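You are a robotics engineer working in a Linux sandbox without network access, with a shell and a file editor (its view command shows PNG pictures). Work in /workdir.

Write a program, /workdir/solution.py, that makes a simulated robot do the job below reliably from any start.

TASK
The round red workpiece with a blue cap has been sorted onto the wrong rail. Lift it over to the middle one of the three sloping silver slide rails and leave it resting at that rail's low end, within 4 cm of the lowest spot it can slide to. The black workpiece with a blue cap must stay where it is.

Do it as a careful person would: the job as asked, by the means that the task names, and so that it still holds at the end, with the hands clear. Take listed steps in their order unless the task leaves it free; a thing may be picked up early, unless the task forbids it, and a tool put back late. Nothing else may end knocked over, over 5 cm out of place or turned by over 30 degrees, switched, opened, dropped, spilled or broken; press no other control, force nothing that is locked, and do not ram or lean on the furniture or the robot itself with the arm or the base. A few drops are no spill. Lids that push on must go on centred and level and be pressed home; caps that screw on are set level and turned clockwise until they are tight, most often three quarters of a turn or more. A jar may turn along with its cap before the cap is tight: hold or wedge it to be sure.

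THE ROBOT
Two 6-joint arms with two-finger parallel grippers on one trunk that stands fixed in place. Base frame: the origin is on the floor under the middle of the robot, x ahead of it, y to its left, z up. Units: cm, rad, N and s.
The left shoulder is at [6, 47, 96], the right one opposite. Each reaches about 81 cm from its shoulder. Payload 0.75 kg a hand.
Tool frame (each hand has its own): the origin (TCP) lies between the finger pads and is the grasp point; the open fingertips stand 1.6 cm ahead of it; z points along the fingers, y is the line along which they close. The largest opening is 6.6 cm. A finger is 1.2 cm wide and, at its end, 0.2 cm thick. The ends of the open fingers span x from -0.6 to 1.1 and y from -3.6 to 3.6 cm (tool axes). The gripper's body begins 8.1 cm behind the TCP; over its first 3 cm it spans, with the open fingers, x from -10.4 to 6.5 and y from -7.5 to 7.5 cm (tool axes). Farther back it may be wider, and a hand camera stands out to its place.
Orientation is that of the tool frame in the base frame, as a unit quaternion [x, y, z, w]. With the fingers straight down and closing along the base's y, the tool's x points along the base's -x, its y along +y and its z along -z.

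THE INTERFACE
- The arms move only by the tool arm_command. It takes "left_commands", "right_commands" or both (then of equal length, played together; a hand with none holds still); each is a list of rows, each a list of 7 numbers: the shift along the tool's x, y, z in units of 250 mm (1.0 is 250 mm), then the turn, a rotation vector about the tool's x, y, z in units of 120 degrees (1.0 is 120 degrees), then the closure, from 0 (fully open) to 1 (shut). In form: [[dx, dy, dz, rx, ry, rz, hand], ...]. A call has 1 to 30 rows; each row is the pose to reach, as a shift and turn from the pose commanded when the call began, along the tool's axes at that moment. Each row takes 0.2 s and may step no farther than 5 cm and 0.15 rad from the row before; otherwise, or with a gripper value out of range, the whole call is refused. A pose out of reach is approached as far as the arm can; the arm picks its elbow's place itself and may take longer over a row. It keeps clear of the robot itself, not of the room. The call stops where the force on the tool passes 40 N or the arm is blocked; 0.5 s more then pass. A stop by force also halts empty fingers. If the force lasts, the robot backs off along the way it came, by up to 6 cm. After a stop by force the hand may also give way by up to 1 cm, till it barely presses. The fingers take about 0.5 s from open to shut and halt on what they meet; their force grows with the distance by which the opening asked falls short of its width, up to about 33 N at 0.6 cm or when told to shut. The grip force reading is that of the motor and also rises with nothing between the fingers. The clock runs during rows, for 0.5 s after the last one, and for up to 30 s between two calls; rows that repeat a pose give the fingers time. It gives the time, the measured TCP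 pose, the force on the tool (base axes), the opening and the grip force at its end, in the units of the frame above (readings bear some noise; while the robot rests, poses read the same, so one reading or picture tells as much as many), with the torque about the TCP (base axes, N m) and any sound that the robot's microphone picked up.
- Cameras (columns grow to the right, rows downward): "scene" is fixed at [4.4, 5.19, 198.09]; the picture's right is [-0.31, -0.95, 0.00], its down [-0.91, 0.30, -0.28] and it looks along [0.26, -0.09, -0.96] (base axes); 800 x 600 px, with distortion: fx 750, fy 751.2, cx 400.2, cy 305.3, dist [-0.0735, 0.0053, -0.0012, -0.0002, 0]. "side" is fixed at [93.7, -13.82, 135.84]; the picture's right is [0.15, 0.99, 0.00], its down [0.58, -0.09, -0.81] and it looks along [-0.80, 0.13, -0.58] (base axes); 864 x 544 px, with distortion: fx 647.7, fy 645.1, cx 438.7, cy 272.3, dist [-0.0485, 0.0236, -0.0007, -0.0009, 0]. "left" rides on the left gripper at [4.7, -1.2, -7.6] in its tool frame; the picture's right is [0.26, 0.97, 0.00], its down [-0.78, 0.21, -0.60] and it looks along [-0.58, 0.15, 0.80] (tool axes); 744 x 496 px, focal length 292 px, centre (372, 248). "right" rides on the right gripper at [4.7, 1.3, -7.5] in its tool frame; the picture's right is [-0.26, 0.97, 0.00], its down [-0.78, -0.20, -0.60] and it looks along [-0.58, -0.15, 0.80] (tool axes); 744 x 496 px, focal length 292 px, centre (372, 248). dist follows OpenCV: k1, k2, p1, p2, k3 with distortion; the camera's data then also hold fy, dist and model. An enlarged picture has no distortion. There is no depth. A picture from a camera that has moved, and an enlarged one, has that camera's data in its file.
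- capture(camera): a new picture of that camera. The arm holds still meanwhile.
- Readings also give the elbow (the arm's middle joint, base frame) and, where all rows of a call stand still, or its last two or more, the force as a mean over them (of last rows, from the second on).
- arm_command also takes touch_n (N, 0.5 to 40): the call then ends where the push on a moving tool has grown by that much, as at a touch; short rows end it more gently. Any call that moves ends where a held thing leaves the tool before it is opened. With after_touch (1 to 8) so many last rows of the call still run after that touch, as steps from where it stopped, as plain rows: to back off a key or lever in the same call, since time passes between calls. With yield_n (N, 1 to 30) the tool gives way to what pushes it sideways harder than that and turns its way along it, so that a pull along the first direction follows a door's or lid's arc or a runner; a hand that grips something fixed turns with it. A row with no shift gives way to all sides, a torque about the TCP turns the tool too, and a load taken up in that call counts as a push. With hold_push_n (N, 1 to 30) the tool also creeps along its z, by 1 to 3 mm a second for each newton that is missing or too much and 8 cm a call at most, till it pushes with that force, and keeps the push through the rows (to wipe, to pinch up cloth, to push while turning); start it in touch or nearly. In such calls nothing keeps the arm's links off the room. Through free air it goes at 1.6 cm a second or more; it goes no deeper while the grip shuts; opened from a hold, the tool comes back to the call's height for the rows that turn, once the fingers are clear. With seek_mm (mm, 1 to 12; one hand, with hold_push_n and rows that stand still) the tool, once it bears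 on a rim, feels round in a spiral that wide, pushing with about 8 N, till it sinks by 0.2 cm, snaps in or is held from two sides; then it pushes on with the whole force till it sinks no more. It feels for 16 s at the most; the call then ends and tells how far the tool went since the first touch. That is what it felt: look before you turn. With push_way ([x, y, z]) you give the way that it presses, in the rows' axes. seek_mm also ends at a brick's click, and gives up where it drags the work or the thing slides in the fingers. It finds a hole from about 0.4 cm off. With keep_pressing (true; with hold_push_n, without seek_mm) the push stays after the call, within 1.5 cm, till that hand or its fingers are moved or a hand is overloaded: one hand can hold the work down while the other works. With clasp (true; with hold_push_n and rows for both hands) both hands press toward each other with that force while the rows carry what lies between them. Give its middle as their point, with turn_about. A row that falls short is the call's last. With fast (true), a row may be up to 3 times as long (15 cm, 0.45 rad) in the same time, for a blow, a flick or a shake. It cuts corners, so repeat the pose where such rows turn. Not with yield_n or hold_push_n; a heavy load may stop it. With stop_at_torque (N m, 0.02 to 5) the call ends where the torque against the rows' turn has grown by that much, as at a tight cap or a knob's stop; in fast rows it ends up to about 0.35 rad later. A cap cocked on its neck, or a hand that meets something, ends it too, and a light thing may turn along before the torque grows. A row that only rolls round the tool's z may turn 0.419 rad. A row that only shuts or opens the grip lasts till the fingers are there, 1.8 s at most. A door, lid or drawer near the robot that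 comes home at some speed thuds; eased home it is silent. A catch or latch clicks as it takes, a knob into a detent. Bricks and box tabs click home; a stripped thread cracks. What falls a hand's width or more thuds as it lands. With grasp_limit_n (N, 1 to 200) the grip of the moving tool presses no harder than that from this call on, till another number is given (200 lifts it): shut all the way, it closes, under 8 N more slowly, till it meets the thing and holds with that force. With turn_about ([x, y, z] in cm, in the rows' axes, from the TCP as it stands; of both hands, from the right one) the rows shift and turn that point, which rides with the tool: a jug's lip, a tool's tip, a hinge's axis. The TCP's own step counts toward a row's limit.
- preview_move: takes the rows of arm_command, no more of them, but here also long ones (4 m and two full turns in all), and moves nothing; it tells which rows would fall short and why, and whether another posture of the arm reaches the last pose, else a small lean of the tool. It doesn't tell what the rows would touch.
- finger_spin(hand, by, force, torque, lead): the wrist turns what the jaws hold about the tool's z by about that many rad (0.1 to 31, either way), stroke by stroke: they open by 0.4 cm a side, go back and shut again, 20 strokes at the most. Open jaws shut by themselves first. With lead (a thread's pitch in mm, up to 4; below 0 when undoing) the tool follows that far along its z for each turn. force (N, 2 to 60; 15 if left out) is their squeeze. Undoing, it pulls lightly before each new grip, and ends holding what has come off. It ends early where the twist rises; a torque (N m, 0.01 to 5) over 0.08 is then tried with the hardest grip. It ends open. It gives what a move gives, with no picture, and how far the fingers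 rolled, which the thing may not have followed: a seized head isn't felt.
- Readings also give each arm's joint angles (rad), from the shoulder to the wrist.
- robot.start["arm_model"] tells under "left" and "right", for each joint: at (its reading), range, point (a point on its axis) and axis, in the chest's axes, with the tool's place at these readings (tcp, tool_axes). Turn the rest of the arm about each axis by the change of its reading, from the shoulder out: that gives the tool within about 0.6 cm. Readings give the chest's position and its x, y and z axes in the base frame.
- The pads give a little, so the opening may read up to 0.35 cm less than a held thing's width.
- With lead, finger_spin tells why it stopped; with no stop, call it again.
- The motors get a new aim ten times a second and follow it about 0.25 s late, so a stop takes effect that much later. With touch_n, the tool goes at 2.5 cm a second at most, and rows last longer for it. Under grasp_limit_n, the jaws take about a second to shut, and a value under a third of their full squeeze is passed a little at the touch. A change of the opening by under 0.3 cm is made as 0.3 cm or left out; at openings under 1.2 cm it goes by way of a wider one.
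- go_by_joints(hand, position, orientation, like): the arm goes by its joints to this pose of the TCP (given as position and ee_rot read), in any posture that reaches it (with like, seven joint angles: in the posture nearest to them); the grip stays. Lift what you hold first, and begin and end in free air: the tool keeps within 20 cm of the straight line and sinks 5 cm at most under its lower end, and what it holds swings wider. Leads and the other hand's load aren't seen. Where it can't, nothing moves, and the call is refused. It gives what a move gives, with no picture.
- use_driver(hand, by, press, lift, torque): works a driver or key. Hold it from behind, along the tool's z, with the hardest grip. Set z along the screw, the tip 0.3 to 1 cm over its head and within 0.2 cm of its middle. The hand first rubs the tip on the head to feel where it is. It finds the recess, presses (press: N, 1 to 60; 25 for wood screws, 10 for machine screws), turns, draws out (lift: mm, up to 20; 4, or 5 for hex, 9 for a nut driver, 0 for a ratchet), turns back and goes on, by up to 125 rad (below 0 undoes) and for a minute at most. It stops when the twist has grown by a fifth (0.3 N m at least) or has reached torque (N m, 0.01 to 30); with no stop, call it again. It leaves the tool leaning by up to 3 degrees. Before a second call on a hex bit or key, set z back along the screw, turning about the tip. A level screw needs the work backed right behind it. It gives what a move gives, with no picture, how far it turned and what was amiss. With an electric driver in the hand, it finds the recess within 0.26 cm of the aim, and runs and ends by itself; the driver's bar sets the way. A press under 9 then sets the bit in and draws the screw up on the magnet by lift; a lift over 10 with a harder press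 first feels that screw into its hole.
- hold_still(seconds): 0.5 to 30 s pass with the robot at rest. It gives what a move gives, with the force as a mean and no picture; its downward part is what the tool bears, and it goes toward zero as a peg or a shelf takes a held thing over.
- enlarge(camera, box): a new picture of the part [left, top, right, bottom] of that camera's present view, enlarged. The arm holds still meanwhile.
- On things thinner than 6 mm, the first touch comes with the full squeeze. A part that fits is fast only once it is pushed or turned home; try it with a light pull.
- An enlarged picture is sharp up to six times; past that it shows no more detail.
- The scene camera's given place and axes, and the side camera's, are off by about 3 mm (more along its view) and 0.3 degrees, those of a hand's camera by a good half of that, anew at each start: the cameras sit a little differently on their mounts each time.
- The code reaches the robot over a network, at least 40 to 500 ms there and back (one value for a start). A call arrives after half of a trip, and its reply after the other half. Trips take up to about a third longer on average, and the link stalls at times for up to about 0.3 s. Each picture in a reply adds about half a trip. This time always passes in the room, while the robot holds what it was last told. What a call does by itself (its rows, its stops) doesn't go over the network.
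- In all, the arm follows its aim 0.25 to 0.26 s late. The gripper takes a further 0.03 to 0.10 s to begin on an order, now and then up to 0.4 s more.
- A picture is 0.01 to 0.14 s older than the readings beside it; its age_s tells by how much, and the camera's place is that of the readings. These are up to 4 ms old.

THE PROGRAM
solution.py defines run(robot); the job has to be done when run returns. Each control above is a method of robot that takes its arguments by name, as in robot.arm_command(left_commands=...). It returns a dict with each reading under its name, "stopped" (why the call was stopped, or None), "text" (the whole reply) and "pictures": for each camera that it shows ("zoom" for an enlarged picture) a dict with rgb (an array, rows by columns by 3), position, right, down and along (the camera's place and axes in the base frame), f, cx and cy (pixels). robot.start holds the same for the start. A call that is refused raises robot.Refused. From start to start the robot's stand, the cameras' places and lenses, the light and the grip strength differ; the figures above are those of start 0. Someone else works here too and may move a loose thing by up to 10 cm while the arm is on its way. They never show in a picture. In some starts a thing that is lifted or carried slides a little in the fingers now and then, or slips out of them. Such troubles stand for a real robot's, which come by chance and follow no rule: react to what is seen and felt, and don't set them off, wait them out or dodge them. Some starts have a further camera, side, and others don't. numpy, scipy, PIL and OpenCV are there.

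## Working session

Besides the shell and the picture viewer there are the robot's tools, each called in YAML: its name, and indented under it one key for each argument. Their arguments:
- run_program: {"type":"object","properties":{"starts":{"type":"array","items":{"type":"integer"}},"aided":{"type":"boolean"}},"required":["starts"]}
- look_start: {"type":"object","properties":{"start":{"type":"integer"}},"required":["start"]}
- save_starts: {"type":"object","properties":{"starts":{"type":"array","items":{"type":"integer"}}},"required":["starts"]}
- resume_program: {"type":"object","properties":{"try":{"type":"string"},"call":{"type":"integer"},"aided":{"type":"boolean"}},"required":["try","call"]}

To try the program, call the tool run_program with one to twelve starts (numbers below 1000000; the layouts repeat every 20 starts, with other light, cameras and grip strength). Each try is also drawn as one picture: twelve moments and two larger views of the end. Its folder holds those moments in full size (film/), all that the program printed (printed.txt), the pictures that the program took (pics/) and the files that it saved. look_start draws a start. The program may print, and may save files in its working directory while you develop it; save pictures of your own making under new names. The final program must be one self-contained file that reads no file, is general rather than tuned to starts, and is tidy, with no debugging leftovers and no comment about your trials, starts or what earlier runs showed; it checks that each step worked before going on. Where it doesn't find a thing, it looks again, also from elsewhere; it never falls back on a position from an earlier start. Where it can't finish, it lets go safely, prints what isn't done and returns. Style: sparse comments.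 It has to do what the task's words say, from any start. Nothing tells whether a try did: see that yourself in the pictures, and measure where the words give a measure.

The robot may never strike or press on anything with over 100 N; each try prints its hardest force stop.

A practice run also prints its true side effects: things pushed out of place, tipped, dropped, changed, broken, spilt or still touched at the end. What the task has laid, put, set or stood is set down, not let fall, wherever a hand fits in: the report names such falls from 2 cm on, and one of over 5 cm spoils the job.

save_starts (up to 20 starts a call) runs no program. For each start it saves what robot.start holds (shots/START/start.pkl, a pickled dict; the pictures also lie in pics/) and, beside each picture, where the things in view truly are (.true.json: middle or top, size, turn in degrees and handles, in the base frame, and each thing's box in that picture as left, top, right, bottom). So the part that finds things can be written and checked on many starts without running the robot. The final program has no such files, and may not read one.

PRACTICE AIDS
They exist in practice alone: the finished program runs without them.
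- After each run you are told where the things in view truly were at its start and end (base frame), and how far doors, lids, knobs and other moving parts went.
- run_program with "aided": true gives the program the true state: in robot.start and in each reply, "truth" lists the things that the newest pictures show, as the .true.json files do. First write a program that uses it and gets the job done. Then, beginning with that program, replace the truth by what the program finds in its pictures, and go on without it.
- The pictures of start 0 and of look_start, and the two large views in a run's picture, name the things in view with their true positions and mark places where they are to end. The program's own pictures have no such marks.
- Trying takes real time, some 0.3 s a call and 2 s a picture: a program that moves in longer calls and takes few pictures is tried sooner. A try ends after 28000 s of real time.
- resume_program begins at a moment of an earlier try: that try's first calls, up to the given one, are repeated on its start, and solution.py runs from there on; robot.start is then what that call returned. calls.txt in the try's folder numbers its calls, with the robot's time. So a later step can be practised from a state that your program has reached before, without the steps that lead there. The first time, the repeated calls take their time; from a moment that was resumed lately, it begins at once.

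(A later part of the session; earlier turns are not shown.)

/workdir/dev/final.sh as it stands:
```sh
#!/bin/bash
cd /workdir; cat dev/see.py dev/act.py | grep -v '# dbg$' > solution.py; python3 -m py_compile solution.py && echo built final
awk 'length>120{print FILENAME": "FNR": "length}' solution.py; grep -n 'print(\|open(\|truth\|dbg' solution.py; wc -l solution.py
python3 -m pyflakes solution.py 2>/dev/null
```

run_program:
  starts: [40,41,42,43,44,45,107,108]
  aided: true

```text
start 40: the program ran to its end; ended at 33 s after 33 calls; force stops 0; side effects: none; picture: runs/018_start40/film.png
truly, at the start (base frame, cm): capped workpiece middle [37.8, -0.6, 81.3], turned -90.0 degrees; second slide rail top [47.3, -8.2, 83.6], turned -90.0 degrees; sorter air pressure knob middle [34.9, -25.3, 95.1], turned to 1440.0 degrees (shut 0.0, open 2400.0); sorter air valve middle [39.3, -25.3, 83.6], turned to 90.0 degrees (shut 0.0, open 90.0); cap feeder air pressure knob middle [35.0, -40.5, 93.6], turned to 1440.0 degrees (shut 0.0, open 2400.0); cap feeder air valve middle [39.4, -40.5, 82.1], turned to 90.0 degrees (shut 0.0, open 90.0); cap middle [37.2, -0.6, 82.8], turned -90.0 degrees; workpiece middle [57.7, 11.0, 94.7], turned 25.0 degrees; workpiece middle [57.7, 11.0, 92.2], turned 2.0 degrees; third belt pusher middle [65.9, -15.9, 90.4], slid to 0.0 (shut 0.0, open 6.2); workpiece magazine pusher middle [50.5, 11.0, 82.2], slid to 0.0 (shut 0.0, open 8.0); workpiece middle [57.7, 11.0, 89.7], turned -21.0 degrees; cap middle [52.8, -48.5, 88.1], turned -5.0 degrees; cap middle [40.0, 29.0, 81.3], turned -90.0 degrees; cap middle [52.8, -48.5, 86.8], turned -22.0 degrees; second belt pusher middle [65.9, -8.2, 90.4], slid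 to 0.0 (shut 0.0, open 6.2)
truly, at the end (base frame, cm): capped workpiece middle [37.8, -8.2, 81.3], turned -90.0 degrees; second slide rail top [47.3, -8.2, 83.6], turned -90.0 degrees; cap middle [37.2, -8.2, 82.8], turned -90.0 degrees; sorter air pressure knob middle [34.9, -25.3, 95.1], turned to 1440.0 degrees (shut 0.0, open 2400.0); sorter air valve middle [39.3, -25.3, 83.6], turned to 90.0 degrees (shut 0.0, open 90.0); cap middle [40.0, 29.0, 81.3], turned -90.0 degrees; capped workpiece middle [40.0, 29.0, 79.7], turned -90.0 degrees; workpiece magazine pusher middle [50.5, 11.0, 82.2], slid to 0.0 (shut 0.0, open 8.0); workpiece middle [57.7, 11.0, 94.7], turned 25.0 degrees; workpiece middle [57.7, 11.0, 92.2], turned 2.0 degrees; workpiece middle [57.7, 11.0, 89.7], turned -21.0 degrees; workpiece middle [57.7, 11.0, 87.2], turned -44.0 degrees; cap feeder air pressure knob middle [35.0, -40.5, 93.6], turned to 1440.0 degrees (shut 0.0, open 2400.0); first belt pusher middle [65.9, -0.6, 90.4], slid to 0.0 (shut 0.0, open 6.2); cap feeder air valve middle [39.4, -40.5, 82.1], turned to 90.0 degrees (shut 0.0, open 90.0); second belt pusher middle [65.9, -8.2, 90.4], slid to 0.0 (shut 0.0, open 6.2)
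truly, parts that move: sorter air pressure knob turns from 0 (shut) to 2400 (open) degrees: 1440 at the start, 1440 to 1440 on the way, 1440 at the end; sorter air valve turns from 0 (shut) to 90 (open) degrees: 90 at the start, 90 to 90 on the way, 90 at the end; cap feeder air pressure knob turns from 0 (shut) to 2400 (open) degrees: 1440 at the start, 1440 to 1440 on the way, 1440 at the end; cap feeder air valve turns from 0 (shut) to 90 (open) degrees: 90 at the start, 90 to 90 on the way, 90 at the end; third belt pusher slides from 0 (shut) to 62 (open) mm: 0 at the start, 0 to 0 on the way, 0 at the end; workpiece magazine pusher slides from 0 (shut) to 80 (open) mm: 0 at the start, 0 to 0 on the way, 0 at the end; second belt pusher slides from 0 (shut) to 62 (open) mm: 0 at the start, 0 to 0 on the way, 0 at the end; first belt pusher slides from 0 (shut) to 62 (open) mm: 0 at the start, 0 to 0 on the way, 0 at the end
The red workpiece rests at the low end of the middle rail. {'grip ': 1, 'pick ': 4, 'carry ': 6}

start 41: the program ran to its end; ended at 40 s after 37 calls; force stops 0; side effects: none; picture: runs/018_start41/film.png
truly, at the start (base frame, cm): capped workpiece middle [47.8, -0.6, 81.3], turned -90.0 degrees; second slide rail top [57.3, -8.2, 83.6], turned -90.0 degrees; sorter air pressure knob middle [44.9, -25.3, 95.1], turned to 1440.0 degrees (shut 0.0, open 2400.0); cap middle [47.2, -0.6, 82.8], turned -90.0 degrees; cap feeder air pressure knob middle [45.0, -40.5, 93.6], turned to 1440.0 degrees (shut 0.0, open 2400.0); sorter air valve middle [49.3, -25.3, 83.6], turned to 90.0 degrees (shut 0.0, open 90.0); cap middle [50.0, 29.0, 81.3], turned -90.0 degrees; capped workpiece middle [50.0, 29.0, 79.7], turned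 -90.0 degrees; cap feeder air valve middle [49.4, -40.5, 82.1], turned to 90.0 degrees (shut 0.0, open 90.0); workpiece middle [67.7, 11.0, 94.7], turned 25.0 degrees; workpiece middle [67.7, 11.0, 92.2], turned 2.0 degrees; workpiece middle [67.7, 11.0, 89.7], turned -21.0 degrees; workpiece middle [67.7, 11.0, 87.2], turned -44.0 degrees
truly, at the end (base frame, cm): capped workpiece middle [47.7, -8.3, 81.3], turned -86.0 degrees; second slide rail top [57.3, -8.2, 83.6], turned -90.0 degrees; cap middle [47.2, -8.3, 82.8], turned -86.0 degrees; sorter air pressure knob middle [44.9, -25.3, 95.1], turned to 1440.0 degrees (shut 0.0, open 2400.0); sorter air valve middle [49.3, -25.3, 83.6], turned to 90.0 degrees (shut 0.0, open 90.0); workpiece middle [67.7, 11.0, 94.7], turned 25.0 degrees; workpiece middle [67.7, 11.0, 92.2], turned 2.0 degrees; workpiece middle [67.7, 11.0, 89.7], turned -21.0 degrees; cap middle [50.0, 29.0, 81.3], turned -90.0 degrees; workpiece middle [67.7, 11.0, 87.2], turned -44.0 degrees; cap feeder air pressure knob middle [45.0, -40.5, 93.6], turned to 1440.0 degrees (shut 0.0, open 2400.0); capped workpiece middle [50.0, 29.0, 79.7], turned -90.0 degrees; workpiece middle [67.7, 11.0, 82.2], turned -90.0 degrees; first belt pusher middle [75.9, -0.6, 90.4], slid to 0.0 (shut 0.0, open 6.2); second belt pusher middle [75.9, -8.2, 90.4], slid to 0.0 (shut 0.0, open 6.2); cap feeder air valve middle [49.4, -40.5, 82.1], turned to 90.0 degrees (shut 0.0, open 90.0)
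truly, parts that move: sorter air pressure knob turns from 0 (shut) to 2400 (open) degrees: 1440 at the start, 1440 to 1440 on the way, 1440 at the end; cap feeder air pressure knob turns from 0 (shut) to 2400 (open) degrees: 1440 at the start, 1440 to 1440 on the way, 1440 at the end; sorter air valve turns from 0 (shut) to 90 (open) degrees: 90 at the start, 90 to 90 on the way, 90 at the end; cap feeder air valve turns from 0 (shut) to 90 (open) degrees: 90 at the start, 90 to 90 on the way, 90 at the end; second belt pusher slides from 0 (shut) to 62 (open) mm: 0 at the start, 0 to 0 on the way, 0 at the end; first belt pusher slides from 0 (shut) to 62 (open) mm: 0 at the start, 0 to 0 on the way, 0 at the end; third belt pusher slides from 0 (shut) to 62 (open) mm: 0 at the start, 0 to 0 on the way, 0 at the end; workpiece magazine pusher slides from 0 (shut) to 80 (open) mm: 0 at the start, 0 to 0 on the way, 0 at the end
The red workpiece rests at the low end of the middle rail. {'grip ': 1, 'pick ': 7, 'carry ': 5}

start 42: the program ran to its end; ended at 42 s after 42 calls; force stops 0; side effects: none; picture: runs/018_start42/film.png
truly, at the start (base frame, cm): capped workpiece middle [42.8, -0.6, 81.3], turned -90.0 degrees; second slide rail top [52.3, -8.2, 83.6], turned -90.0 degrees; sorter air pressure knob middle [39.9, -25.3, 95.1], turned to 1440.0 degrees (shut 0.0, open 2400.0); sorter air valve middle [44.3, -25.3, 83.6], turned to 90.0 degrees (shut 0.0, open 90.0); cap middle [42.2, -0.6, 82.8], turned -90.0 degrees; cap feeder air pressure knob middle [40.0, -40.5, 93.6], turned to 1440.0 degrees (shut 0.0, open 2400.0); cap feeder air valve middle [44.4, -40.5, 82.1], turned to 90.0 degrees (shut 0.0, open 90.0); third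 belt pusher middle [70.9, -15.9, 90.4], slid to 0.0 (shut 0.0, open 6.2); workpiece magazine pusher middle [55.5, 11.0, 82.2], slid to 0.0 (shut 0.0, open 8.0); second belt pusher middle [70.9, -8.2, 90.4], slid to 0.0 (shut 0.0, open 6.2); workpiece middle [62.7, 11.0, 94.7], turned 25.0 degrees; cap middle [45.0, 29.0, 81.3], turned -90.0 degrees; workpiece middle [62.7, 11.0, 92.2], turned 2.0 degrees; workpiece middle [62.7, 11.0, 89.7], turned -21.0 degrees; capped workpiece middle [45.0, 29.0, 79.7], turned -90.0 degrees; first belt pusher middle [70.9, -0.6, 90.4], slid to 0.0 (shut 0.0, open 6.2)
truly, at the end (base frame, cm): capped workpiece middle [42.8, -8.2, 81.3], turned -90.0 degrees; second slide rail top [52.3, -8.2, 83.6], turned -90.0 degrees; cap middle [42.2, -8.2, 82.8], turned -90.0 degrees; sorter air pressure knob middle [39.9, -25.3, 95.1], turned to 1440.0 degrees (shut 0.0, open 2400.0); sorter air valve middle [44.3, -25.3, 83.6], turned to 90.0 degrees (shut 0.0, open 90.0); cap middle [45.0, 29.0, 81.3], turned -90.0 degrees; workpiece middle [62.7, 11.0, 94.7], turned 25.0 degrees; capped workpiece middle [45.0, 29.0, 79.7], turned -90.0 degrees; workpiece middle [62.7, 11.0, 92.2], turned 2.0 degrees; workpiece middle [62.7, 11.0, 89.7], turned -21.0 degrees; workpiece middle [62.7, 11.0, 87.2], turned -44.0 degrees; cap feeder air pressure knob middle [40.0, -40.5, 93.6], turned to 1440.0 degrees (shut 0.0, open 2400.0); first belt pusher middle [70.9, -0.6, 90.4], slid to 0.0 (shut 0.0, open 6.2); second belt pusher middle [70.9, -8.2, 90.4], slid to 0.0 (shut 0.0, open 6.2); cap feeder air valve middle [44.4, -40.5, 82.1], turned to 90.0 degrees (shut 0.0, open 90.0); third belt pusher middle [70.9, -15.9, 90.4], slid to 0.0 (shut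 0.0, open 6.2)
truly, parts that move: sorter air pressure knob turns from 0 (shut) to 2400 (open) degrees: 1440 at the start, 1440 to 1440 on the way, 1440 at the end; sorter air valve turns from 0 (shut) to 90 (open) degrees: 90 at the start, 90 to 90 on the way, 90 at the end; cap feeder air pressure knob turns from 0 (shut) to 2400 (open) degrees: 1440 at the start, 1440 to 1440 on the way, 1440 at the end; cap feeder air valve turns from 0 (shut) to 90 (open) degrees: 90 at the start, 90 to 90 on the way, 90 at the end; third belt pusher slides from 0 (shut) to 62 (open) mm: 0 at the start, 0 to 0 on the way, 0 at the end; workpiece magazine pusher slides from 0 (shut) to 80 (open) mm: 0 at the start, 0 to 0 on the way, 0 at the end; second belt pusher slides from 0 (shut) to 62 (open) mm: 0 at the start, 0 to 0 on the way, 0 at the end; first belt pusher slides from 0 (shut) to 62 (open) mm: 0 at the start, 0 to 0 on the way, 0 at the end
The red workpiece rests at the low end of the middle rail. {'grip ': 1, 'pick ': 8, 'carry ': 6}

start 43: the program ran to its end; ended at 44 s after 34 calls; force stops 0; side effects: none; picture: runs/018_start43/film.png
truly, at the start (base frame, cm): capped workpiece middle [37.8, -0.6, 81.3], turned -90.0 degrees; second slide rail top [47.3, -8.2, 83.6], turned -90.0 degrees; sorter air pressure knob middle [34.9, -25.3, 95.1], turned to 1440.0 degrees (shut 0.0, open 2400.0); cap feeder air pressure knob middle [35.0, -40.5, 93.6], turned to 1440.0 degrees (shut 0.0, open 2400.0); sorter air valve middle [39.3, -25.3, 83.6], turned to 90.0 degrees (shut 0.0, open 90.0); cap middle [37.2, -0.6, 82.8], turned -90.0 degrees; workpiece middle [57.7, 11.0, 94.7], turned 25.0 degrees; workpiece middle [57.7, 11.0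, 92.2], turned 2.0 degrees; workpiece magazine pusher middle [50.5, 11.0, 82.2], slid to 0.0 (shut 0.0, open 8.0); cap middle [40.0, 29.0, 81.3], turned -90.0 degrees; workpiece middle [57.7, 11.0, 89.7], turned -21.0 degrees; cap feeder air valve middle [39.4, -40.5, 82.1], turned to 90.0 degrees (shut 0.0, open 90.0); workpiece middle [57.7, 11.0, 87.2], turned -44.0 degrees; capped workpiece middle [40.0, 29.0, 79.7], turned -90.0 degrees; cap magazine pusher middle [52.8, -41.3, 81.6], slid to 0.0 (shut 0.0, open 8.0); cap middle [52.8, -48.5, 88.1], turned -5.0 degrees
truly, at the end (base frame, cm): capped workpiece middle [37.7, -8.3, 81.3], turned -86.0 degrees; second slide rail top [47.3, -8.2, 83.6], turned -90.0 degrees; cap middle [37.2, -8.3, 82.8], turned -86.0 degrees; sorter air pressure knob middle [34.9, -25.3, 95.1], turned to 1440.0 degrees (shut 0.0, open 2400.0); sorter air valve middle [39.3, -25.3, 83.6], turned to 90.0 degrees (shut 0.0, open 90.0); cap middle [40.0, 29.0, 81.3], turned -90.0 degrees; workpiece magazine pusher middle [50.5, 11.0, 82.2], slid to 0.0 (shut 0.0, open 8.0); capped workpiece middle [40.0, 29.0, 79.7], turned -90.0 degrees; workpiece middle [57.7, 11.0, 94.7], turned 25.0 degrees; workpiece middle [57.7, 11.0, 92.2], turned 2.0 degrees; workpiece middle [57.7, 11.0, 89.7], turned -21.0 degrees; workpiece middle [57.7, 11.0, 87.2], turned -44.0 degrees; cap feeder air pressure knob middle [35.0, -40.5, 93.6], turned to 1440.0 degrees (shut 0.0, open 2400.0); first belt pusher middle [65.9, -0.6, 90.4], slid to 0.0 (shut 0.0, open 6.2); second belt pusher middle [65.9, -8.2, 90.4], slid to 0.0 (shut 0.0, open 6.2); cap feeder air valve middle [39.4, -40.5, 82.1], turned to 90.0 degrees (shut 0.0, open 90.0)
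truly, parts that move: sorter air pressure knob turns from 0 (shut) to 2400 (open) degrees: 1440 at the start, 1440 to 1440 on the way, 1440 at the end; cap feeder air pressure knob turns from 0 (shut) to 2400 (open) degrees: 1440 at the start, 1440 to 1440 on the way, 1440 at the end; sorter air valve turns from 0 (shut) to 90 (open) degrees: 90 at the start, 90 to 90 on the way, 90 at the end; workpiece magazine pusher slides from 0 (shut) to 80 (open) mm: 0 at the start, 0 to 0 on the way, 0 at the end; cap feeder air valve turns from 0 (shut) to 90 (open) degrees: 90 at the start, 90 to 90 on the way, 90 at the end; cap magazine pusher slides from 0 (shut) to 80 (open) mm: 0 at the start, 0 to 0 on the way, 0 at the end; third belt pusher slides from 0 (shut) to 62 (open) mm: 0 at the start, 0 to 0 on the way, 0 at the end; second belt pusher slides from 0 (shut) to 62 (open) mm: 0 at the start, 0 to 0 on the way, 0 at the end
The red workpiece rests at the low end of the middle rail. {'grip ': 1, 'pick ': 4, 'carry ': 6}

start 44: the program ran to its end; ended at 42 s after 36 calls; force stops 0; side effects: none; picture: runs/018_start44/film.png
truly, at the start (base frame, cm): capped workpiece middle [47.8, -0.6, 81.3], turned -90.0 degrees; second slide rail top [57.3, -8.2, 83.6], turned -90.0 degrees; sorter air pressure knob middle [44.9, -25.3, 95.1], turned to 1440.0 degrees (shut 0.0, open 2400.0); sorter air valve middle [49.3, -25.3, 83.6], turned to 90.0 degrees (shut 0.0, open 90.0); cap feeder air pressure knob middle [45.0, -40.5, 93.6], turned to 1440.0 degrees (shut 0.0, open 2400.0); cap middle [47.2, -0.6, 82.8], turned -90.0 degrees; cap feeder air valve middle [49.4, -40.5, 82.1], turned to 90.0 degrees (shut 0.0, open 90.0); cap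 magazine pusher middle [62.8, -41.3, 81.6], slid to 0.0 (shut 0.0, open 8.0); cap middle [50.0, 29.0, 81.3], turned -90.0 degrees; cap middle [62.8, -48.5, 88.1], turned -5.0 degrees; capped workpiece middle [50.0, 29.0, 79.7], turned -90.0 degrees; cap middle [62.8, -48.5, 86.8], turned -22.0 degrees; third belt pusher middle [75.9, -15.9, 90.4], slid to 0.0 (shut 0.0, open 6.2); workpiece magazine pusher middle [60.5, 11.0, 82.2], slid to 0.0 (shut 0.0, open 8.0); second belt pusher middle [75.9, -8.2, 90.4], slid to 0.0 (shut 0.0, open 6.2); workpiece middle [67.7, 11.0, 94.7], turned 25.0 degrees
truly, at the end (base frame, cm): capped workpiece middle [47.8, -8.2, 81.3], turned -90.0 degrees; second slide rail top [57.3, -8.2, 83.6], turned -90.0 degrees; cap middle [47.2, -8.2, 82.8], turned -90.0 degrees; sorter air pressure knob middle [44.9, -25.3, 95.1], turned to 1440.0 degrees (shut 0.0, open 2400.0); sorter air valve middle [49.3, -25.3, 83.6], turned to 90.0 degrees (shut 0.0, open 90.0); workpiece middle [67.7, 11.0, 94.7], turned 25.0 degrees; workpiece middle [67.7, 11.0, 92.2], turned 2.0 degrees; workpiece middle [67.7, 11.0, 89.7], turned -21.0 degrees; workpiece middle [67.7, 11.0, 87.2], turned -44.0 degrees; cap feeder air pressure knob middle [45.0, -40.5, 93.6], turned to 1440.0 degrees (shut 0.0, open 2400.0); cap middle [50.0, 29.0, 81.3], turned -90.0 degrees; capped workpiece middle [50.0, 29.0, 79.7], turned -90.0 degrees; first belt pusher middle [75.9, -0.6, 90.4], slid to 0.0 (shut 0.0, open 6.2); second belt pusher middle [75.9, -8.2, 90.4], slid to 0.0 (shut 0.0, open 6.2); cap feeder air valve middle [49.4, -40.5, 82.1], turned to 90.0 degrees (shut 0.0, open 90.0); third belt pusher middle [75.9, -15.9, 90.4], slid to 0.0 (shut 0.0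, open 6.2)
truly, parts that move: sorter air pressure knob turns from 0 (shut) to 2400 (open) degrees: 1440 at the start, 1440 to 1440 on the way, 1440 at the end; sorter air valve turns from 0 (shut) to 90 (open) degrees: 90 at the start, 90 to 90 on the way, 90 at the end; cap feeder air pressure knob turns from 0 (shut) to 2400 (open) degrees: 1440 at the start, 1440 to 1440 on the way, 1440 at the end; cap feeder air valve turns from 0 (shut) to 90 (open) degrees: 90 at the start, 90 to 90 on the way, 90 at the end; cap magazine pusher slides from 0 (shut) to 80 (open) mm: 0 at the start, 0 to 0 on the way, 0 at the end; third belt pusher slides from 0 (shut) to 62 (open) mm: 0 at the start, 0 to 0 on the way, 0 at the end; workpiece magazine pusher slides from 0 (shut) to 80 (open) mm: 0 at the start, 0 to 0 on the way, 0 at the end; second belt pusher slides from 0 (shut) to 62 (open) mm: 0 at the start, 0 to 0 on the way, 0 at the end
The red workpiece rests at the low end of the middle rail. {'NARROW': 1, 'grip ': 1, 'pick ': 4, 'carry ': 6}

start 45: the program ran to its end; ended at 67 s after 55 calls; force stops 0; side effects: none; picture: runs/018_start45/film.png
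truly, at the start (base frame, cm): capped workpiece middle [42.8, -0.6, 81.3], turned -90.0 degrees; second slide rail top [52.4, -8.2, 83.6], turned -90.0 degrees; sorter air pressure knob middle [39.9, -25.3, 95.1], turned to 1440.0 degrees (shut 0.0, open 2400.0); cap middle [42.2, -0.6, 82.8], turned -90.0 degrees; cap feeder air pressure knob middle [40.0, -40.5, 93.6], turned to 1440.0 degrees (shut 0.0, open 2400.0); sorter air valve middle [44.3, -25.3, 83.6], turned to 90.0 degrees (shut 0.0, open 90.0); workpiece middle [62.7, 11.0, 94.7], turned 25.0 degrees; workpiece middle [62.7, 11.0, 92.2], turned 2.0 degrees; cap middle [45.0, 29.0, 81.3], turned -90.0 degrees; workpiece middle [62.7, 11.0, 89.7], turned -21.0 degrees; capped workpiece middle [45.0, 29.0, 79.7], turned -90.0 degrees; workpiece middle [62.7, 11.0, 87.2], turned -44.0 degrees; cap feeder air valve middle [44.4, -40.5, 82.1], turned to 90.0 degrees (shut 0.0, open 90.0); first belt pusher middle [70.9, -0.6, 90.4], slid to 0.0 (shut 0.0, open 6.2); second belt pusher middle [70.9, -8.2, 90.4], slid to 0.0 (shut 0.0, open 6.2)
truly, at the end (base frame, cm): capped workpiece middle [42.8, -8.1, 81.3], turned -86.0 degrees; second slide rail top [52.4, -8.2, 83.6], turned -90.0 degrees; cap middle [42.2, -8.1, 82.8], turned -86.0 degrees; sorter air pressure knob middle [39.9, -25.3, 95.1], turned to 1440.0 degrees (shut 0.0, open 2400.0); sorter air valve middle [44.3, -25.3, 83.6], turned to 90.0 degrees (shut 0.0, open 90.0); cap middle [45.0, 29.0, 81.3], turned -90.0 degrees; capped workpiece middle [45.0, 29.0, 79.7], turned -90.0 degrees; workpiece middle [62.7, 11.0, 94.7], turned 25.0 degrees; workpiece middle [62.7, 11.0, 92.2], turned 2.0 degrees; workpiece middle [62.7, 11.0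, 89.7], turned -21.0 degrees; workpiece middle [62.7, 11.0, 87.2], turned -44.0 degrees; cap feeder air pressure knob middle [40.0, -40.5, 93.6], turned to 1440.0 degrees (shut 0.0, open 2400.0); first belt pusher middle [70.9, -0.6, 90.4], slid to 0.0 (shut 0.0, open 6.2); second belt pusher middle [70.9, -8.2, 90.4], slid to 0.0 (shut 0.0, open 6.2); cap feeder air valve middle [44.4, -40.5, 82.1], turned to 90.0 degrees (shut 0.0, open 90.0); third belt pusher middle [70.9, -15.9, 90.4], slid to 0.0 (shut 0.0, open 6.2)
truly, parts that move: sorter air pressure knob turns from 0 (shut) to 2400 (open) degrees: 1440 at the start, 1440 to 1440 on the way, 1440 at the end; cap feeder air pressure knob turns from 0 (shut) to 2400 (open) degrees: 1440 at the start, 1440 to 1440 on the way, 1440 at the end; sorter air valve turns from 0 (shut) to 90 (open) degrees: 90 at the start, 90 to 90 on the way, 90 at the end; cap feeder air valve turns from 0 (shut) to 90 (open) degrees: 90 at the start, 90 to 90 on the way, 90 at the end; first belt pusher slides from 0 (shut) to 62 (open) mm: 0 at the start, 0 to 0 on the way, 0 at the end; second belt pusher slides from 0 (shut) to 62 (open) mm: 0 at the start, 0 to 0 on the way, 0 at the end; third belt pusher slides from 0 (shut) to 62 (open) mm: 0 at the start, 0 to 0 on the way, 0 at the end; workpiece magazine pusher slides from 0 (shut) to 80 (open) mm: 0 at the start, 0 to 0 on the way, 0 at the end
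The red workpiece rests at the low end of the middle rail. {'STOP': 1, 'LOST': 1, 'grip ': 2, 'pick ': 11, 'carry ': 7}

start 107: the program ran to its end; ended at 50 s after 34 calls; force stops 0; side effects: none; picture: runs/018_start107/film.png
truly, at the start (base frame, cm): capped workpiece middle [47.8, -0.6, 81.3], turned -90.0 degrees; second slide rail top [57.3, -8.2, 83.6], turned -90.0 degrees; sorter air pressure knob middle [44.9, -25.3, 95.1], turned to 1440.0 degrees (shut 0.0, open 2400.0); cap feeder air pressure knob middle [45.0, -40.5, 93.6], turned to 1440.0 degrees (shut 0.0, open 2400.0); sorter air valve middle [49.3, -25.3, 83.6], turned to 90.0 degrees (shut 0.0, open 90.0); cap middle [47.2, -0.6, 82.8], turned -90.0 degrees; cap middle [50.0, 29.0, 81.3], turned -90.0 degrees; capped workpiece middle [50.0, 29.0, 79.7], turned -90.0 degrees; workpiece magazine pusher middle [60.5, 11.0, 82.2], slid to 0.0 (shut 0.0, open 8.0); cap feeder air valve middle [49.4, -40.5, 82.1], turned to 90.0 degrees (shut 0.0, open 90.0); workpiece middle [67.7, 11.0, 94.7], turned 25.0 degrees; workpiece middle [67.7, 11.0, 92.2], turned 2.0 degrees; workpiece middle [67.7, 11.0, 89.7], turned -21.0 degrees; workpiece middle [67.7, 11.0, 87.2], turned -44.0 degrees; cap magazine pusher middle [62.8, -41.3, 81.6], slid to 0.0 (shut 0.0, open 8.0); cap middle [62.8, -48.5, 88.1], turned -5.0 degrees
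truly, at the end (base frame, cm): capped workpiece middle [47.8, -8.2, 81.3], turned -88.0 degrees; second slide rail top [57.3, -8.2, 83.6], turned -90.0 degrees; cap middle [47.2, -8.2, 82.8], turned -88.0 degrees; sorter air pressure knob middle [44.9, -25.3, 95.1], turned to 1440.0 degrees (shut 0.0, open 2400.0); sorter air valve middle [49.3, -25.3, 83.6], turned to 90.0 degrees (shut 0.0, open 90.0); workpiece magazine pusher middle [60.5, 11.0, 82.2], slid to 0.0 (shut 0.0, open 8.0); workpiece middle [67.7, 11.0, 94.7], turned 25.0 degrees; workpiece middle [67.7, 11.0, 92.2], turned 2.0 degrees; workpiece middle [67.7, 11.0, 89.7], turned -21.0 degrees; cap middle [50.0, 29.0, 81.3], turned -90.0 degrees; workpiece middle [67.7, 11.0, 87.2], turned -44.0 degrees; cap feeder air pressure knob middle [45.0, -40.5, 93.6], turned to 1440.0 degrees (shut 0.0, open 2400.0); capped workpiece middle [50.0, 29.0, 79.7], turned -90.0 degrees; first belt pusher middle [75.9, -0.6, 90.4], slid to 0.0 (shut 0.0, open 6.2); second belt pusher middle [75.9, -8.2, 90.4], slid to 0.0 (shut 0.0, open 6.2); cap feeder air valve middle [49.4, -40.5, 82.1], turned to 90.0 degrees (shut 0.0, open 90.0)
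truly, parts that move: sorter air pressure knob turns from 0 (shut) to 2400 (open) degrees: 1440 at the start, 1440 to 1440 on the way, 1440 at the end; cap feeder air pressure knob turns from 0 (shut) to 2400 (open) degrees: 1440 at the start, 1440 to 1440 on the way, 1440 at the end; sorter air valve turns from 0 (shut) to 90 (open) degrees: 90 at the start, 90 to 90 on the way, 90 at the end; workpiece magazine pusher slides from 0 (shut) to 80 (open) mm: 0 at the start, 0 to 0 on the way, 0 at the end; cap feeder air valve turns from 0 (shut) to 90 (open) degrees: 90 at the start, 90 to 90 on the way, 90 at the end; cap magazine pusher slides from 0 (shut) to 80 (open) mm: 0 at the start, 0 to 0 on the way, 0 at the end; third belt pusher slides from 0 (shut) to 62 (open) mm: 0 at the start, 0 to 0 on the way, 0 at the end; second belt pusher slides from 0 (shut) to 62 (open) mm: 0 at the start, 0 to 0 on the way, 0 at the end
The red workpiece rests at the low end of the middle rail. {'grip ': 1, 'pick ': 4, 'carry ': 6}

start 108: the program ran to its end; ended at 33 s after 33 calls; force stops 0; side effects: none; picture: runs/018_start108/film.png
truly, at the start (base frame, cm): capped workpiece middle [42.8, -0.6, 81.3], turned -90.0 degrees; second slide rail top [52.3, -8.2, 83.6], turned -90.0 degrees; cap middle [42.2, -0.6, 82.8], turned -90.0 degrees; sorter air pressure knob middle [39.9, -25.3, 95.1], turned to 1440.0 degrees (shut 0.0, open 2400.0); cap middle [45.0, 29.0, 81.3], turned -90.0 degrees; capped workpiece middle [45.0, 29.0, 79.7], turned -90.0 degrees; workpiece middle [62.7, 11.0, 94.7], turned 25.0 degrees; workpiece middle [62.7, 11.0, 92.2], turned 2.0 degrees; workpiece middle [62.7, 11.0, 89.7], turned -21.0 degrees;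 workpiece middle [62.7, 11.0, 87.2], turned -44.0 degrees; sorter air valve middle [44.3, -25.3, 83.6], turned to 90.0 degrees (shut 0.0, open 90.0); workpiece middle [62.7, 11.0, 82.2], turned -90.0 degrees; cap feeder air pressure knob middle [40.0, -40.5, 93.6], turned to 1440.0 degrees (shut 0.0, open 2400.0); first belt pusher middle [70.9, -0.6, 90.4], slid to 0.0 (shut 0.0, open 6.2); cap feeder air valve middle [44.4, -40.5, 82.1], turned to 90.0 degrees (shut 0.0, open 90.0); second belt pusher middle [70.9, -8.2, 90.4], slid to 0.0 (shut 0.0, open 6.2)
truly, at the end (base frame, cm): capped workpiece middle [42.8, -8.3, 81.3], turned -88.0 degrees; second slide rail top [52.3, -8.2, 83.6], turned -90.0 degrees; cap middle [42.2, -8.3, 82.8], turned -88.0 degrees; sorter air pressure knob middle [39.9, -25.3, 95.1], turned to 1440.0 degrees (shut 0.0, open 2400.0); sorter air valve middle [44.3, -25.3, 83.6], turned to 90.0 degrees (shut 0.0, open 90.0); workpiece middle [62.7, 11.0, 94.7], turned 25.0 degrees; workpiece middle [62.7, 11.0, 92.2], turned 2.0 degrees; cap middle [45.0, 29.0, 81.3], turned -90.0 degrees; workpiece middle [62.7, 11.0, 89.7], turned -21.0 degrees; workpiece middle [62.7, 11.0, 87.2], turned -44.0 degrees; cap feeder air pressure knob middle [40.0, -40.5, 93.6], turned to 1440.0 degrees (shut 0.0, open 2400.0); capped workpiece middle [45.0, 29.0, 79.7], turned -90.0 degrees; workpiece middle [62.7, 11.0, 82.2], turned -90.0 degrees; second belt pusher middle [70.9, -8.2, 90.4], slid to 0.0 (shut 0.0, open 6.2); first belt pusher middle [70.9, -0.6, 90.4], slid to 0.0 (shut 0.0, open 6.2); cap feeder air valve middle [44.4, -40.5, 82.1], turned to 90.0 degrees (shut 0.0, open 90.0)
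truly, parts that move: sorter air pressure knob turns from 0 (shut) to 2400 (open) degrees: 1440 at the start, 1440 to 1440 on the way, 1440 at the end; sorter air valve turns from 0 (shut) to 90 (open) degrees: 90 at the start, 90 to 90 on the way, 90 at the end; cap feeder air pressure knob turns from 0 (shut) to 2400 (open) degrees: 1440 at the start, 1440 to 1440 on the way, 1440 at the end; first belt pusher slides from 0 (shut) to 62 (open) mm: 0 at the start, 0 to 0 on the way, 0 at the end; cap feeder air valve turns from 0 (shut) to 90 (open) degrees: 90 at the start, 90 to 90 on the way, 90 at the end; second belt pusher slides from 0 (shut) to 62 (open) mm: 0 at the start, 0 to 0 on the way, 0 at the end; third belt pusher slides from 0 (shut) to 62 (open) mm: 0 at the start, 0 to 0 on the way, 0 at the end; workpiece magazine pusher slides from 0 (shut) to 80 (open) mm: 0 at the start, 0 to 0 on the way, 0 at the end
The red workpiece rests at the low end of the middle rail. {'grip ': 1, 'pick ': 4, 'carry ': 6}
```

```bash
cd /workdir; grep -v '    mv' runs/018_start45/out.txt | cut -c1-190
```

```text
  #2 [([42.8, -0.6, 81.3], 21), ([45.0, 29.0, 79.7], 0)]
rails scene 1.5 [40.79 -8.25 80.12]
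  #5 [([42.8, -0.6, 81.3], 21), ([45.0, 29.0, 79.7], 0)]
  look share 0.86 ends 53 wide 0 change [ 0.61  0.56 -0.43] [-0.42 -1.33 -1.26] tool [ 2.15 -0.78 24.14] [-0.    1.82  1.61]
  #7 [([42.8, -0.6, 81.3], 21), ([45.0, 29.0, 79.7], 0)]
  look share 0.93 ends 48 wide 0 change [-0.52 -0.12 -0.08] [ 1.1  -0.27  0.38] tool [-2.67  4.57 11.91] [-1.75  0.45 -0.39]
  piece [2.13 7.63 0.05] [ 0.01 -0.01  1.  ] 0.96
  #9 [([42.8, -0.6, 81.3], 21), ([45.0, 29.0, 79.7], 0)]
  look share 0.94 ends 53 wide 0 change [-0.15  0.08 -0.02] [-0.17  0.39 -0.12] tool [ 2.39  7.62 10.36] [ 0.38 -0.73  0.16]
  piece [ 2.25  7.71 -0.07] [-0.02 -0.04  1.  ] 0.85
pick 7.0 [ 0.13 -0.01  7.11]
  #11 [([42.8, -0.6, 81.3], 21), ([45.0, 29.0, 79.7], 0)]
  look share 0.91 ends 51 wide 0 change [-0.11 -0.03  0.  ] [-0.17 -0.06 -0.01] tool [2.66 7.69 5.99] [ 0.09  0.14 -0.32]
  piece [2.15 7.65 0.03] [-0.   -0.01  1.  ] 0.91
pick 2.75 [-0.22  0.06  2.74]
  #13 [([42.8, -0.6, 81.3], 21), ([45.0, 29.0, 79.7], 0)]
  look share 0.89 ends 40 wide 0 change [-0.05 -0.01 -0.03] [0.29 0.06 0.04] tool [2.49 7.75 4.08] [-0.38  0.19 -0.09]
  piece [ 2.2   7.67 -0.06] [-0.01 -0.01  1.  ] 0.9
pick 0.78 [-0.03  0.11  0.83]
  #15 [([42.8, -0.6, 81.3], 21), ([45.0, 29.0, 79.7], 0)]
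  look share 0.86 ends 31 wide 0 change [0.02 0.14 0.17] [ 0.08 -0.12 -0.  ] tool [2.51 7.76 3.22] [ 0.17 -0.13  0.14]
  piece [ 2.17  7.64 -0.06] [-0.01 -0.    1.  ] 0.88
pick 0.0 [-0.05  0.11 -0.03]
grip 3.92 20.9
  #17 [([42.8, -0.5, 81.3], 21), ([45.0, 29.0, 79.7], 0)]
  look share 0.83 ends 32 wide 0 change [-0.04 -0.13 -0.2 ] [-0.03  0.04  0.12] tool [2.51 7.74 3.18] [ 0.11 -0.06  0.15]
  held [0.3  0.   3.25] [ 0.02 -0.02 -1.  ] 0.89 3.92
carry low -0.12 y 7.72 front 0.20 room 0.22 False
  STOP stopped in row 4 (right hand): the held thing left the tool; the commanded pose is now the measured one None
LOST 0.0
  #23 [([42.8, -0.5, 81.3], 21), ([45.0, 29.0, 79.7], 0)]
  look share 0.90 ends 33 wide 0 change [0.32 0.   0.17] [ 0.1  -0.04 -0.08] tool [-3.6   3.87 12.29] [ 0.08  0.2  -0.02]
  piece [2.12 7.68 0.04] [ 0.   -0.01  1.  ] 0.93
  #25 [([42.8, -0.5, 81.3], 21), ([45.0, 29.0, 79.7], 0)]
  look share 0.94 ends 54 wide 0 change [-0.14  0.05 -0.08] [-0.37  0.09 -0.17] tool [ 2.26  7.67 10.39] [ 0.18 -0.23  0.55]
  piece [ 2.19  7.75 -0.08] [ 0.01 -0.02  1.  ] 0.79
pick 7.0 [ 0.26 -0.02  7.14]
  #27 [([42.8, -0.5, 81.3], 21), ([45.0, 29.0, 79.7], 0)]
  look share 0.92 ends 52 wide 0 change [-0.09 -0.05 -0.05] [ 0.04 -0.06  0.17] tool [2.58 7.67 6.06] [-0.29  0.29  0.  ]
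  piece [2.11 7.7  0.03] [0.01 0.   1.  ] 0.9
pick 2.76 [-0.15 -0.04  2.81]
  #29 [([42.8, -0.5, 81.3], 21), ([45.0, 29.0, 79.7], 0)]
  look share 0.91 ends 38 wide 0 change [-0.06  0.   -0.  ] [0.24 0.02 0.03] tool [2.45 7.74 3.96] [-0.28  0.03  0.04]
  piece [ 2.14  7.73 -0.03] [ 0.   -0.01  1.  ] 0.88
pick 0.81 [-0.01  0.02  0.71]
  #31 [([42.8, -0.5, 81.3], 21), ([45.0, 29.0, 79.7], 0)]
  look share 0.85 ends 31 wide 0 change [-0.02 -0.03  0.03] [-0.16 -0.    0.05] tool [2.5  7.78 3.07] [-0.01  0.04 -0.03]
  piece [ 2.17  7.73 -0.06] [-0. -0.  1.] 0.88
pick 0.0 [-0.03  0.06 -0.18]
  #33 [([42.8, -0.5, 81.3], 21), ([45.0, 29.0, 79.7], 0)]
  look share 0.93 ends 51 wide 0 change [ 0.09  0.09 -0.02] [-0.08 -0.01 -0.14] tool [2.65 7.74 6.33] [ 0.42 -0.53  0.04]
  piece [2.18 7.68 0.01] [-0.02  0.01  1.  ] 0.9
pick 3.0 [-0.2   0.04  3.08]
  #35 [([42.8, -0.5, 81.3], 21), ([45.0, 29.0, 79.7], 0)]
  look share 0.91 ends 42 wide 0 change [-0.05 -0.07 -0.02] [0.1  0.04 0.16] tool [2.49 7.55 4.08] [-0.45  0.48 -0.44]
  piece [ 2.18  7.72 -0.04] [-0.01 -0.    1.  ] 0.9
pick 0.94 [-0.02 -0.17  0.83]
  #37 [([42.8, -0.5, 81.3], 21), ([45.0, 29.0, 79.7], 0)]
  look share 0.86 ends 29 wide 0 change [-0.05  0.01  0.03] [ 0.06 -0.09 -0.03] tool [2.38 7.83 3.21] [ 0.03  0.11 -0.05]
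  piece [ 2.19  7.71 -0.07] [-0.01  0.    1.  ] 0.88
pick 0.0 [ 0.09  0.12 -0.04]
grip 3.92 21.6
  #39 [([42.8, -0.5, 81.4], 21), ([45.0, 29.0, 79.7], 0)]
  look share 0.86 ends 35 wide 0 change [ 0.02 -0.01 -0.06] [-0.05  0.03  0.07] tool [2.48 7.82 3.24] [-0.04  0.07 -0.11]
  held [ 0.19 -0.02  3.23] [ 0.02 -0.   -1.  ] 0.87 3.92
carry low -0.04 y 7.79 front 0.26 room 0.29 False
  #41 [([43.3, -0.4, 84.9], 21), ([45.0, 29.0, 79.7], 0)]
  look share 0.79 ends 34 wide 0 change [ 0.04  0.08 -0.04] [-0.23 -0.02 -0.2 ] tool [4.21 7.82 6.34] [ 0.28 -0.02 -0.05]
  held [ 0.22 -0.03  3.23] [ 0.01 -0.   -1.  ] 0.92 3.9
carry low 3.08 y 7.80 front 2.00 room 3.37 False
  #43 [([43.3, -8.3, 85.1], 21)]
  look share 0.79 ends 30 wide 0 change [0.22 0.03 0.1 ] [-0.1   0.03  0.16] tool [ 4.23 -0.05  6.46] [ 0.77 -0.05 -0.63]
  held [ 0.22 -0.04  3.23] [ 0.01  0.   -1.  ] 0.89 3.9
carry low 3.19 y -0.07 front 2.02 room 3.46 True
  #45 [([43.5, -8.2, 83.3], 21), ([45.0, 29.0, 79.7], 0)]
  look share 0.85 ends 42 wide 0 change [-0.03 -0.02  0.01] [-0.02 -0.03 -0.01] tool [3.85 0.03 4.73] [-0.3   0.2   0.41]
  held [ 0.22 -0.03  3.23] [ 0.01 -0.   -1.  ] 0.91 3.9
carry low 1.48 y -0.01 front 1.64 room 1.76 True
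  #47 [([43.7, -8.1, 82.2], 21), ([45.0, 29.0, 79.7], 0)]
  look share 0.81 ends 46 wide 0 change [-0.05  0.    0.01] [0.17 0.03 0.03] tool [3.57 0.15 3.61] [ 0.03 -0.17 -0.07]
  held [ 0.23 -0.04  3.23] [ 0.01  0.   -1.  ] 0.91 3.9
carry low 0.36 y 0.12 front 1.36 room 0.65 True
  #49 [([43.6, -8.2, 81.7], 21), ([45.0, 29.0, 79.7], 0)]
  look share 0.85 ends 48 wide 0 change [-0.   -0.03 -0.01] [-0.06  0.03  0.04] tool [3.3  0.08 3.18] [-0.14  0.03 -0.06]
  held [ 0.22 -0.03  3.23] [ 0.01 -0.   -1.  ] 0.91 3.9
carry low -0.07 y 0.04 front 1.10 room 0.22 True
  #53 [([42.8, -8.1, 81.3], 21), ([45.0, 29.0, 79.7], 0)]
  look share 0.89 ends 34 wide 0 change [ 0.03 -0.04  0.09] [ 0.4  -0.03 -0.17] tool [-3.66  4.21 12.  ] [-0.13 -0.16  0.38]
  piece [ 2.26  0.08 -0.07] [-0.02  0.01  1.  ] 0.92
The red workpiece rests at the low end of the middle rail.
```

```bash
cd /workdir; grep -v '    mv' runs/018_start44/out.txt | cut -c1-190 | tail -42; echo; grep  'pick\|grip' runs/018_start42/out.txt; echo;  grep  'pick\|grip' runs/018_start41/out.txt
```

```text
  #12 [([47.8, -0.6, 81.3], 21), ([50.0, 29.0, 79.7], 0)]
  look share 0.88 ends 51 wide 0 change [ 0.11 -0.2  -0.  ] [-0.04 -0.29 -0.05] tool [2.47 7.93 6.04] [-0.19  0.47  0.1 ]
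  piece [2.13 7.67 0.06] [-0.   -0.01  1.  ] 0.91
pick 2.8 [-0.05  0.28  2.79]
  #14 [([47.8, -0.6, 81.3], 21), ([50.0, 29.0, 79.7], 0)]
  look share 0.84 ends 38 wide 0 change [ 0.04 -0.08 -0.04] [ 0.21 -0.09 -0.2 ] tool [2.47 7.81 4.02] [-0.07  0.33  0.14]
  piece [ 2.15  7.66 -0.01] [-0.   -0.01  1.  ] 0.87
pick 0.81 [-0.03  0.16  0.77]
  #16 [([47.8, -0.6, 81.3], 21), ([50.0, 29.0, 79.7], 0)]
  look share 0.86 ends 33 wide 0 change [ 0.08 -0.05  0.03] [-0.01 -0.05  0.01] tool [2.54 7.55 3.11] [-0.22 -0.08  0.4 ]
  piece [ 2.16  7.67 -0.02] [-0.01 -0.01  1.  ] 0.88
pick 0.0 [-0.09 -0.09 -0.14]
grip 3.91 23.5
  #18 [([47.8, -0.7, 81.3], 21), ([50.0, 29.0, 79.7], 0)]
  look share 0.85 ends 34 wide 0 change [-0.04 -0.01 -0.01] [-0.13  0.04 -0.07] tool [2.49 7.56 3.03] [-0.23 -0.24  0.27]
  held [0.32 0.05 3.05] [ 0.01 -0.02 -1.  ] 0.83 3.91
carry low -0.07 y 7.57 front 0.18 room 0.06 False
  #20 [([48.7, -0.7, 85.0], 21), ([50.0, 29.0, 79.7], 0)]
  look share 0.83 ends 43 wide 0 change [-0.03  0.33  0.06] [ 0.04 -0.07  0.47] tool [4.69 7.56 6.11] [-0.06 -0.52 -0.46]
  held [0.34 0.04 3.04] [ 0.01 -0.02 -1.  ] 0.84 3.91
carry low 3.03 y 7.58 front 2.37 room 3.15 False
  #22 [([47.4, -8.5, 83.9], 20), ([50.0, 29.0, 79.7], 0)]
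  look share 0.86 ends 53 wide 0 change [ 0.9  -0.05  0.37] [-0.48 -0.17 -1.01] tool [ 3.08 -0.36  5.51] [0.13 0.92 0.68]
  held [0.31 0.05 3.06] [ 0.01 -0.02 -1.  ] 0.83 3.91
carry low 2.41 y -0.34 front 0.76 room 2.54 True
  #24 [([48.6, -8.1, 83.6], 21), ([50.0, 29.0, 79.7], 0)]
  look share 0.77 ends 34 wide 0 change [-0.03  0.05 -0.03] [ 0.22 -0.13  0.15] tool [4.1  0.1  4.85] [0.3  0.01 0.38]
  held [0.34 0.04 3.04] [ 0.01 -0.02 -1.  ] 0.8 3.91
carry low 1.76 y 0.12 front 1.80 room 1.88 True
  #26 [([48.5, -8.2, 82.2], 21), ([50.0, 29.0, 79.7], 0)]
  look share 0.81 ends 44 wide 0 change [ 0.04 -0.13 -0.02] [ 0.06  0.02 -0.01] tool [ 3.51 -0.01  3.56] [-0.09  0.19 -0.03]
  held [0.34 0.04 3.05] [ 0.   -0.01 -1.  ] 0.81 3.91
carry low 0.48 y 0.00 front 1.21 room 0.60 True
  #28 [([48.5, -8.2, 81.6], 21), ([50.0, 29.0, 79.7], 0)]
  look share 0.76 ends 41 wide 0 change [ 0.03 -0.05 -0.  ] [-0.24 -0.02 -0.21] tool [ 3.29 -0.04  2.99] [-0.1   0.33  0.11]
  held [0.34 0.03 3.05] [ 0.01 -0.01 -1.  ] 0.78 3.91
carry low -0.07 y -0.03 front 0.98 room 0.03 True
NARROW 3.91 0.0345829269186857
  #34 [([47.8, -8.2, 81.3], 21), ([50.0, 29.0, 79.7], 0)]
  look share 0.82 ends 50 wide 0 change [-0.95 -0.25 -0.33] [0.18 0.58 0.48] tool [-2.49  4.1  12.47] [-0.12 -0.82 -0.26]
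  piece [2.14 0.05 0.06] [-0.01 -0.    1.  ] 0.91
The red workpiece rests at the low end of the middle rail.

pick 7.0 [0.06 0.33 7.24]
pick 2.81 [ 0.04 -0.42  2.65]
pick 0.74 [0.15 0.02 0.48]
pick 0.0 [-0.31  0.1   0.37]
pick 0.0 [-0.1   0.04 -0.21]
pick 3.0 [-0.19  0.16  3.13]
pick 0.96 [ 0.63 -0.52  0.54]
pick 0.0 [0.04 0.06 0.19]
grip 3.89 32.9

pick 7.0 [-0.12 -0.3   7.17]
pick 2.78 [-0.2   0.1   2.87]
pick 0.84 [ 0.21 -0.04  0.57]
pick 0.0 [ 0.08  0.07 -0.18]
pick 3.0 [-0.03  0.08  3.1 ]
pick 0.94 [ 0.01 -0.1   0.92]
pick 0.0 [-0.21  0.12 -0.02]
grip 3.91 33.3
```

```bash
cd /workdir; dev/final.sh; cp solution.py dev/final_v2.py; sed -n '/^def slide_rails/,/^def search_rails/p;/    def look/,/    def locate/p' solution.py
```

```text
built final
715:        print('The red workpiece rests at the low end of the middle rail.')
717:        print(f'Not done: {reason}.')
721:        print(f'The hand is not clear: {reason}.')
721 solution.py
def slide_rails(view, rails, gradient):
    """Moves the outline along the rails to the thin bright line of the end plates' tops, if that shows."""
    normal = edge_pixels(view, rails)[1][END_EDGE]
    pixels = view.pixel(apply(rails, EDGE_POINTS[END_EDGE] + SLIDES[:, None, None] * [1, 0, 0]))
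    fall = np.tanh(darkening(gradient, pixels + EDGE_GLOW * normal, normal) / 0.25).mean(1)
    line = np.minimum(fall[:-6], -fall[6:])
    return rails @ pose(position=[SLIDES[line.argmax()] * (line.max() > 0.08), 0, 0])


def rail_fits(view, guess, wide):
    """Poses of the rails that fit the picture, as `snap_rails` gives them. The guess
    may be off by 2 cm or, with `wide`, by ten degrees of view."""
    guesses = SWINGS @ guess if wide else guess @ SHIFTS
    coarse, fine = gradients(view, 2.5), gradients(view, 1.0)
    pixels = view.pixel(np.einsum('nij,pj->npi', guesses[:, :3, :3], EDGE_POINTS[::2]) + guesses[:, None, :3, 3])
    score = np.tanh(darkening(coarse, pixels, edge_pixels(view, guess)[1][::2]) / 0.2).sum(1)
    starts = [guess]
    for _ in range(8 if wide else 4):
        best = score.argmax()
        starts.append(guesses[best])
        score[np.linalg.norm(pixels - pixels[best], axis=2).mean(1) < (9 if wide else 5)] = -np.inf
    for start in starts:
        rough = snap_rails(view, start, fine, (12, 9, 7) * wide + (6, 4, 3, 3))[0]
        yield snap_rails(view, slide_rails(view, rough, fine), fine, (3, 2, 2))


def fit_rails(view, guess, leeway):
    """The rails' pose in the camera's frame within `leeway` cm of the guess, or None.
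    Ledges inside the walls fit nearly as well as their tops, so nearness to the guess counts too."""
    best, best_merit = None, 0.0
    for wide in (False, True):
        for rails, share, ends in rail_fits(view, guess, wide):
            if ends < 6:  # only the end plates tell the place along the rails
                rails = rails @ pose(position=[(inv(rails) @ guess)[0, 3], 0, 0])
            change = inv(guess) @ rails
            shift, angle = np.linalg.norm(change[:3, 3]), np.degrees(np.linalg.norm(turn_of(change[:3, :3])))
            merit = share + 0.004 * ends - 0.35 * (shift + angle) / leeway ** 2
            if share > 0.5 and shift < leeway and merit > best_merit:
                best, best_merit = rails, merit
        if best_merit > 0.8 and leeway < 4:
            break
    return best


def search_rails(view):
    def look(self, leeway=3.2):
        """Takes a hand picture and corrects the rails' pose by up to `leeway` cm. False if they did not show."""
        arm = self.arm
        picture = self.picture(arm.hand)
        if arm.opening > WIDE_OPEN and len(self.open_views) < 4:
            self.open_views.append(View(picture))
            nominal = inv(View(self.robot.start['pictures'][arm.hand]).frame) @ Arm(self.robot, arm.hand).tool
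            self.in_camera = fit_mount(self.open_views, nominal, arm.opening)
        self.view = View(picture)
        hide_fingers(self.view, self.in_camera, arm.opening)
        guess = self.in_camera @ inv(self.tool)
        rails = fit_rails(self.view, guess, leeway)
        if rails is not None:
            self.rails = arm.tool @ inv(self.in_camera) @ rails
        return rails is not None

    def locate(self, last=None):
```

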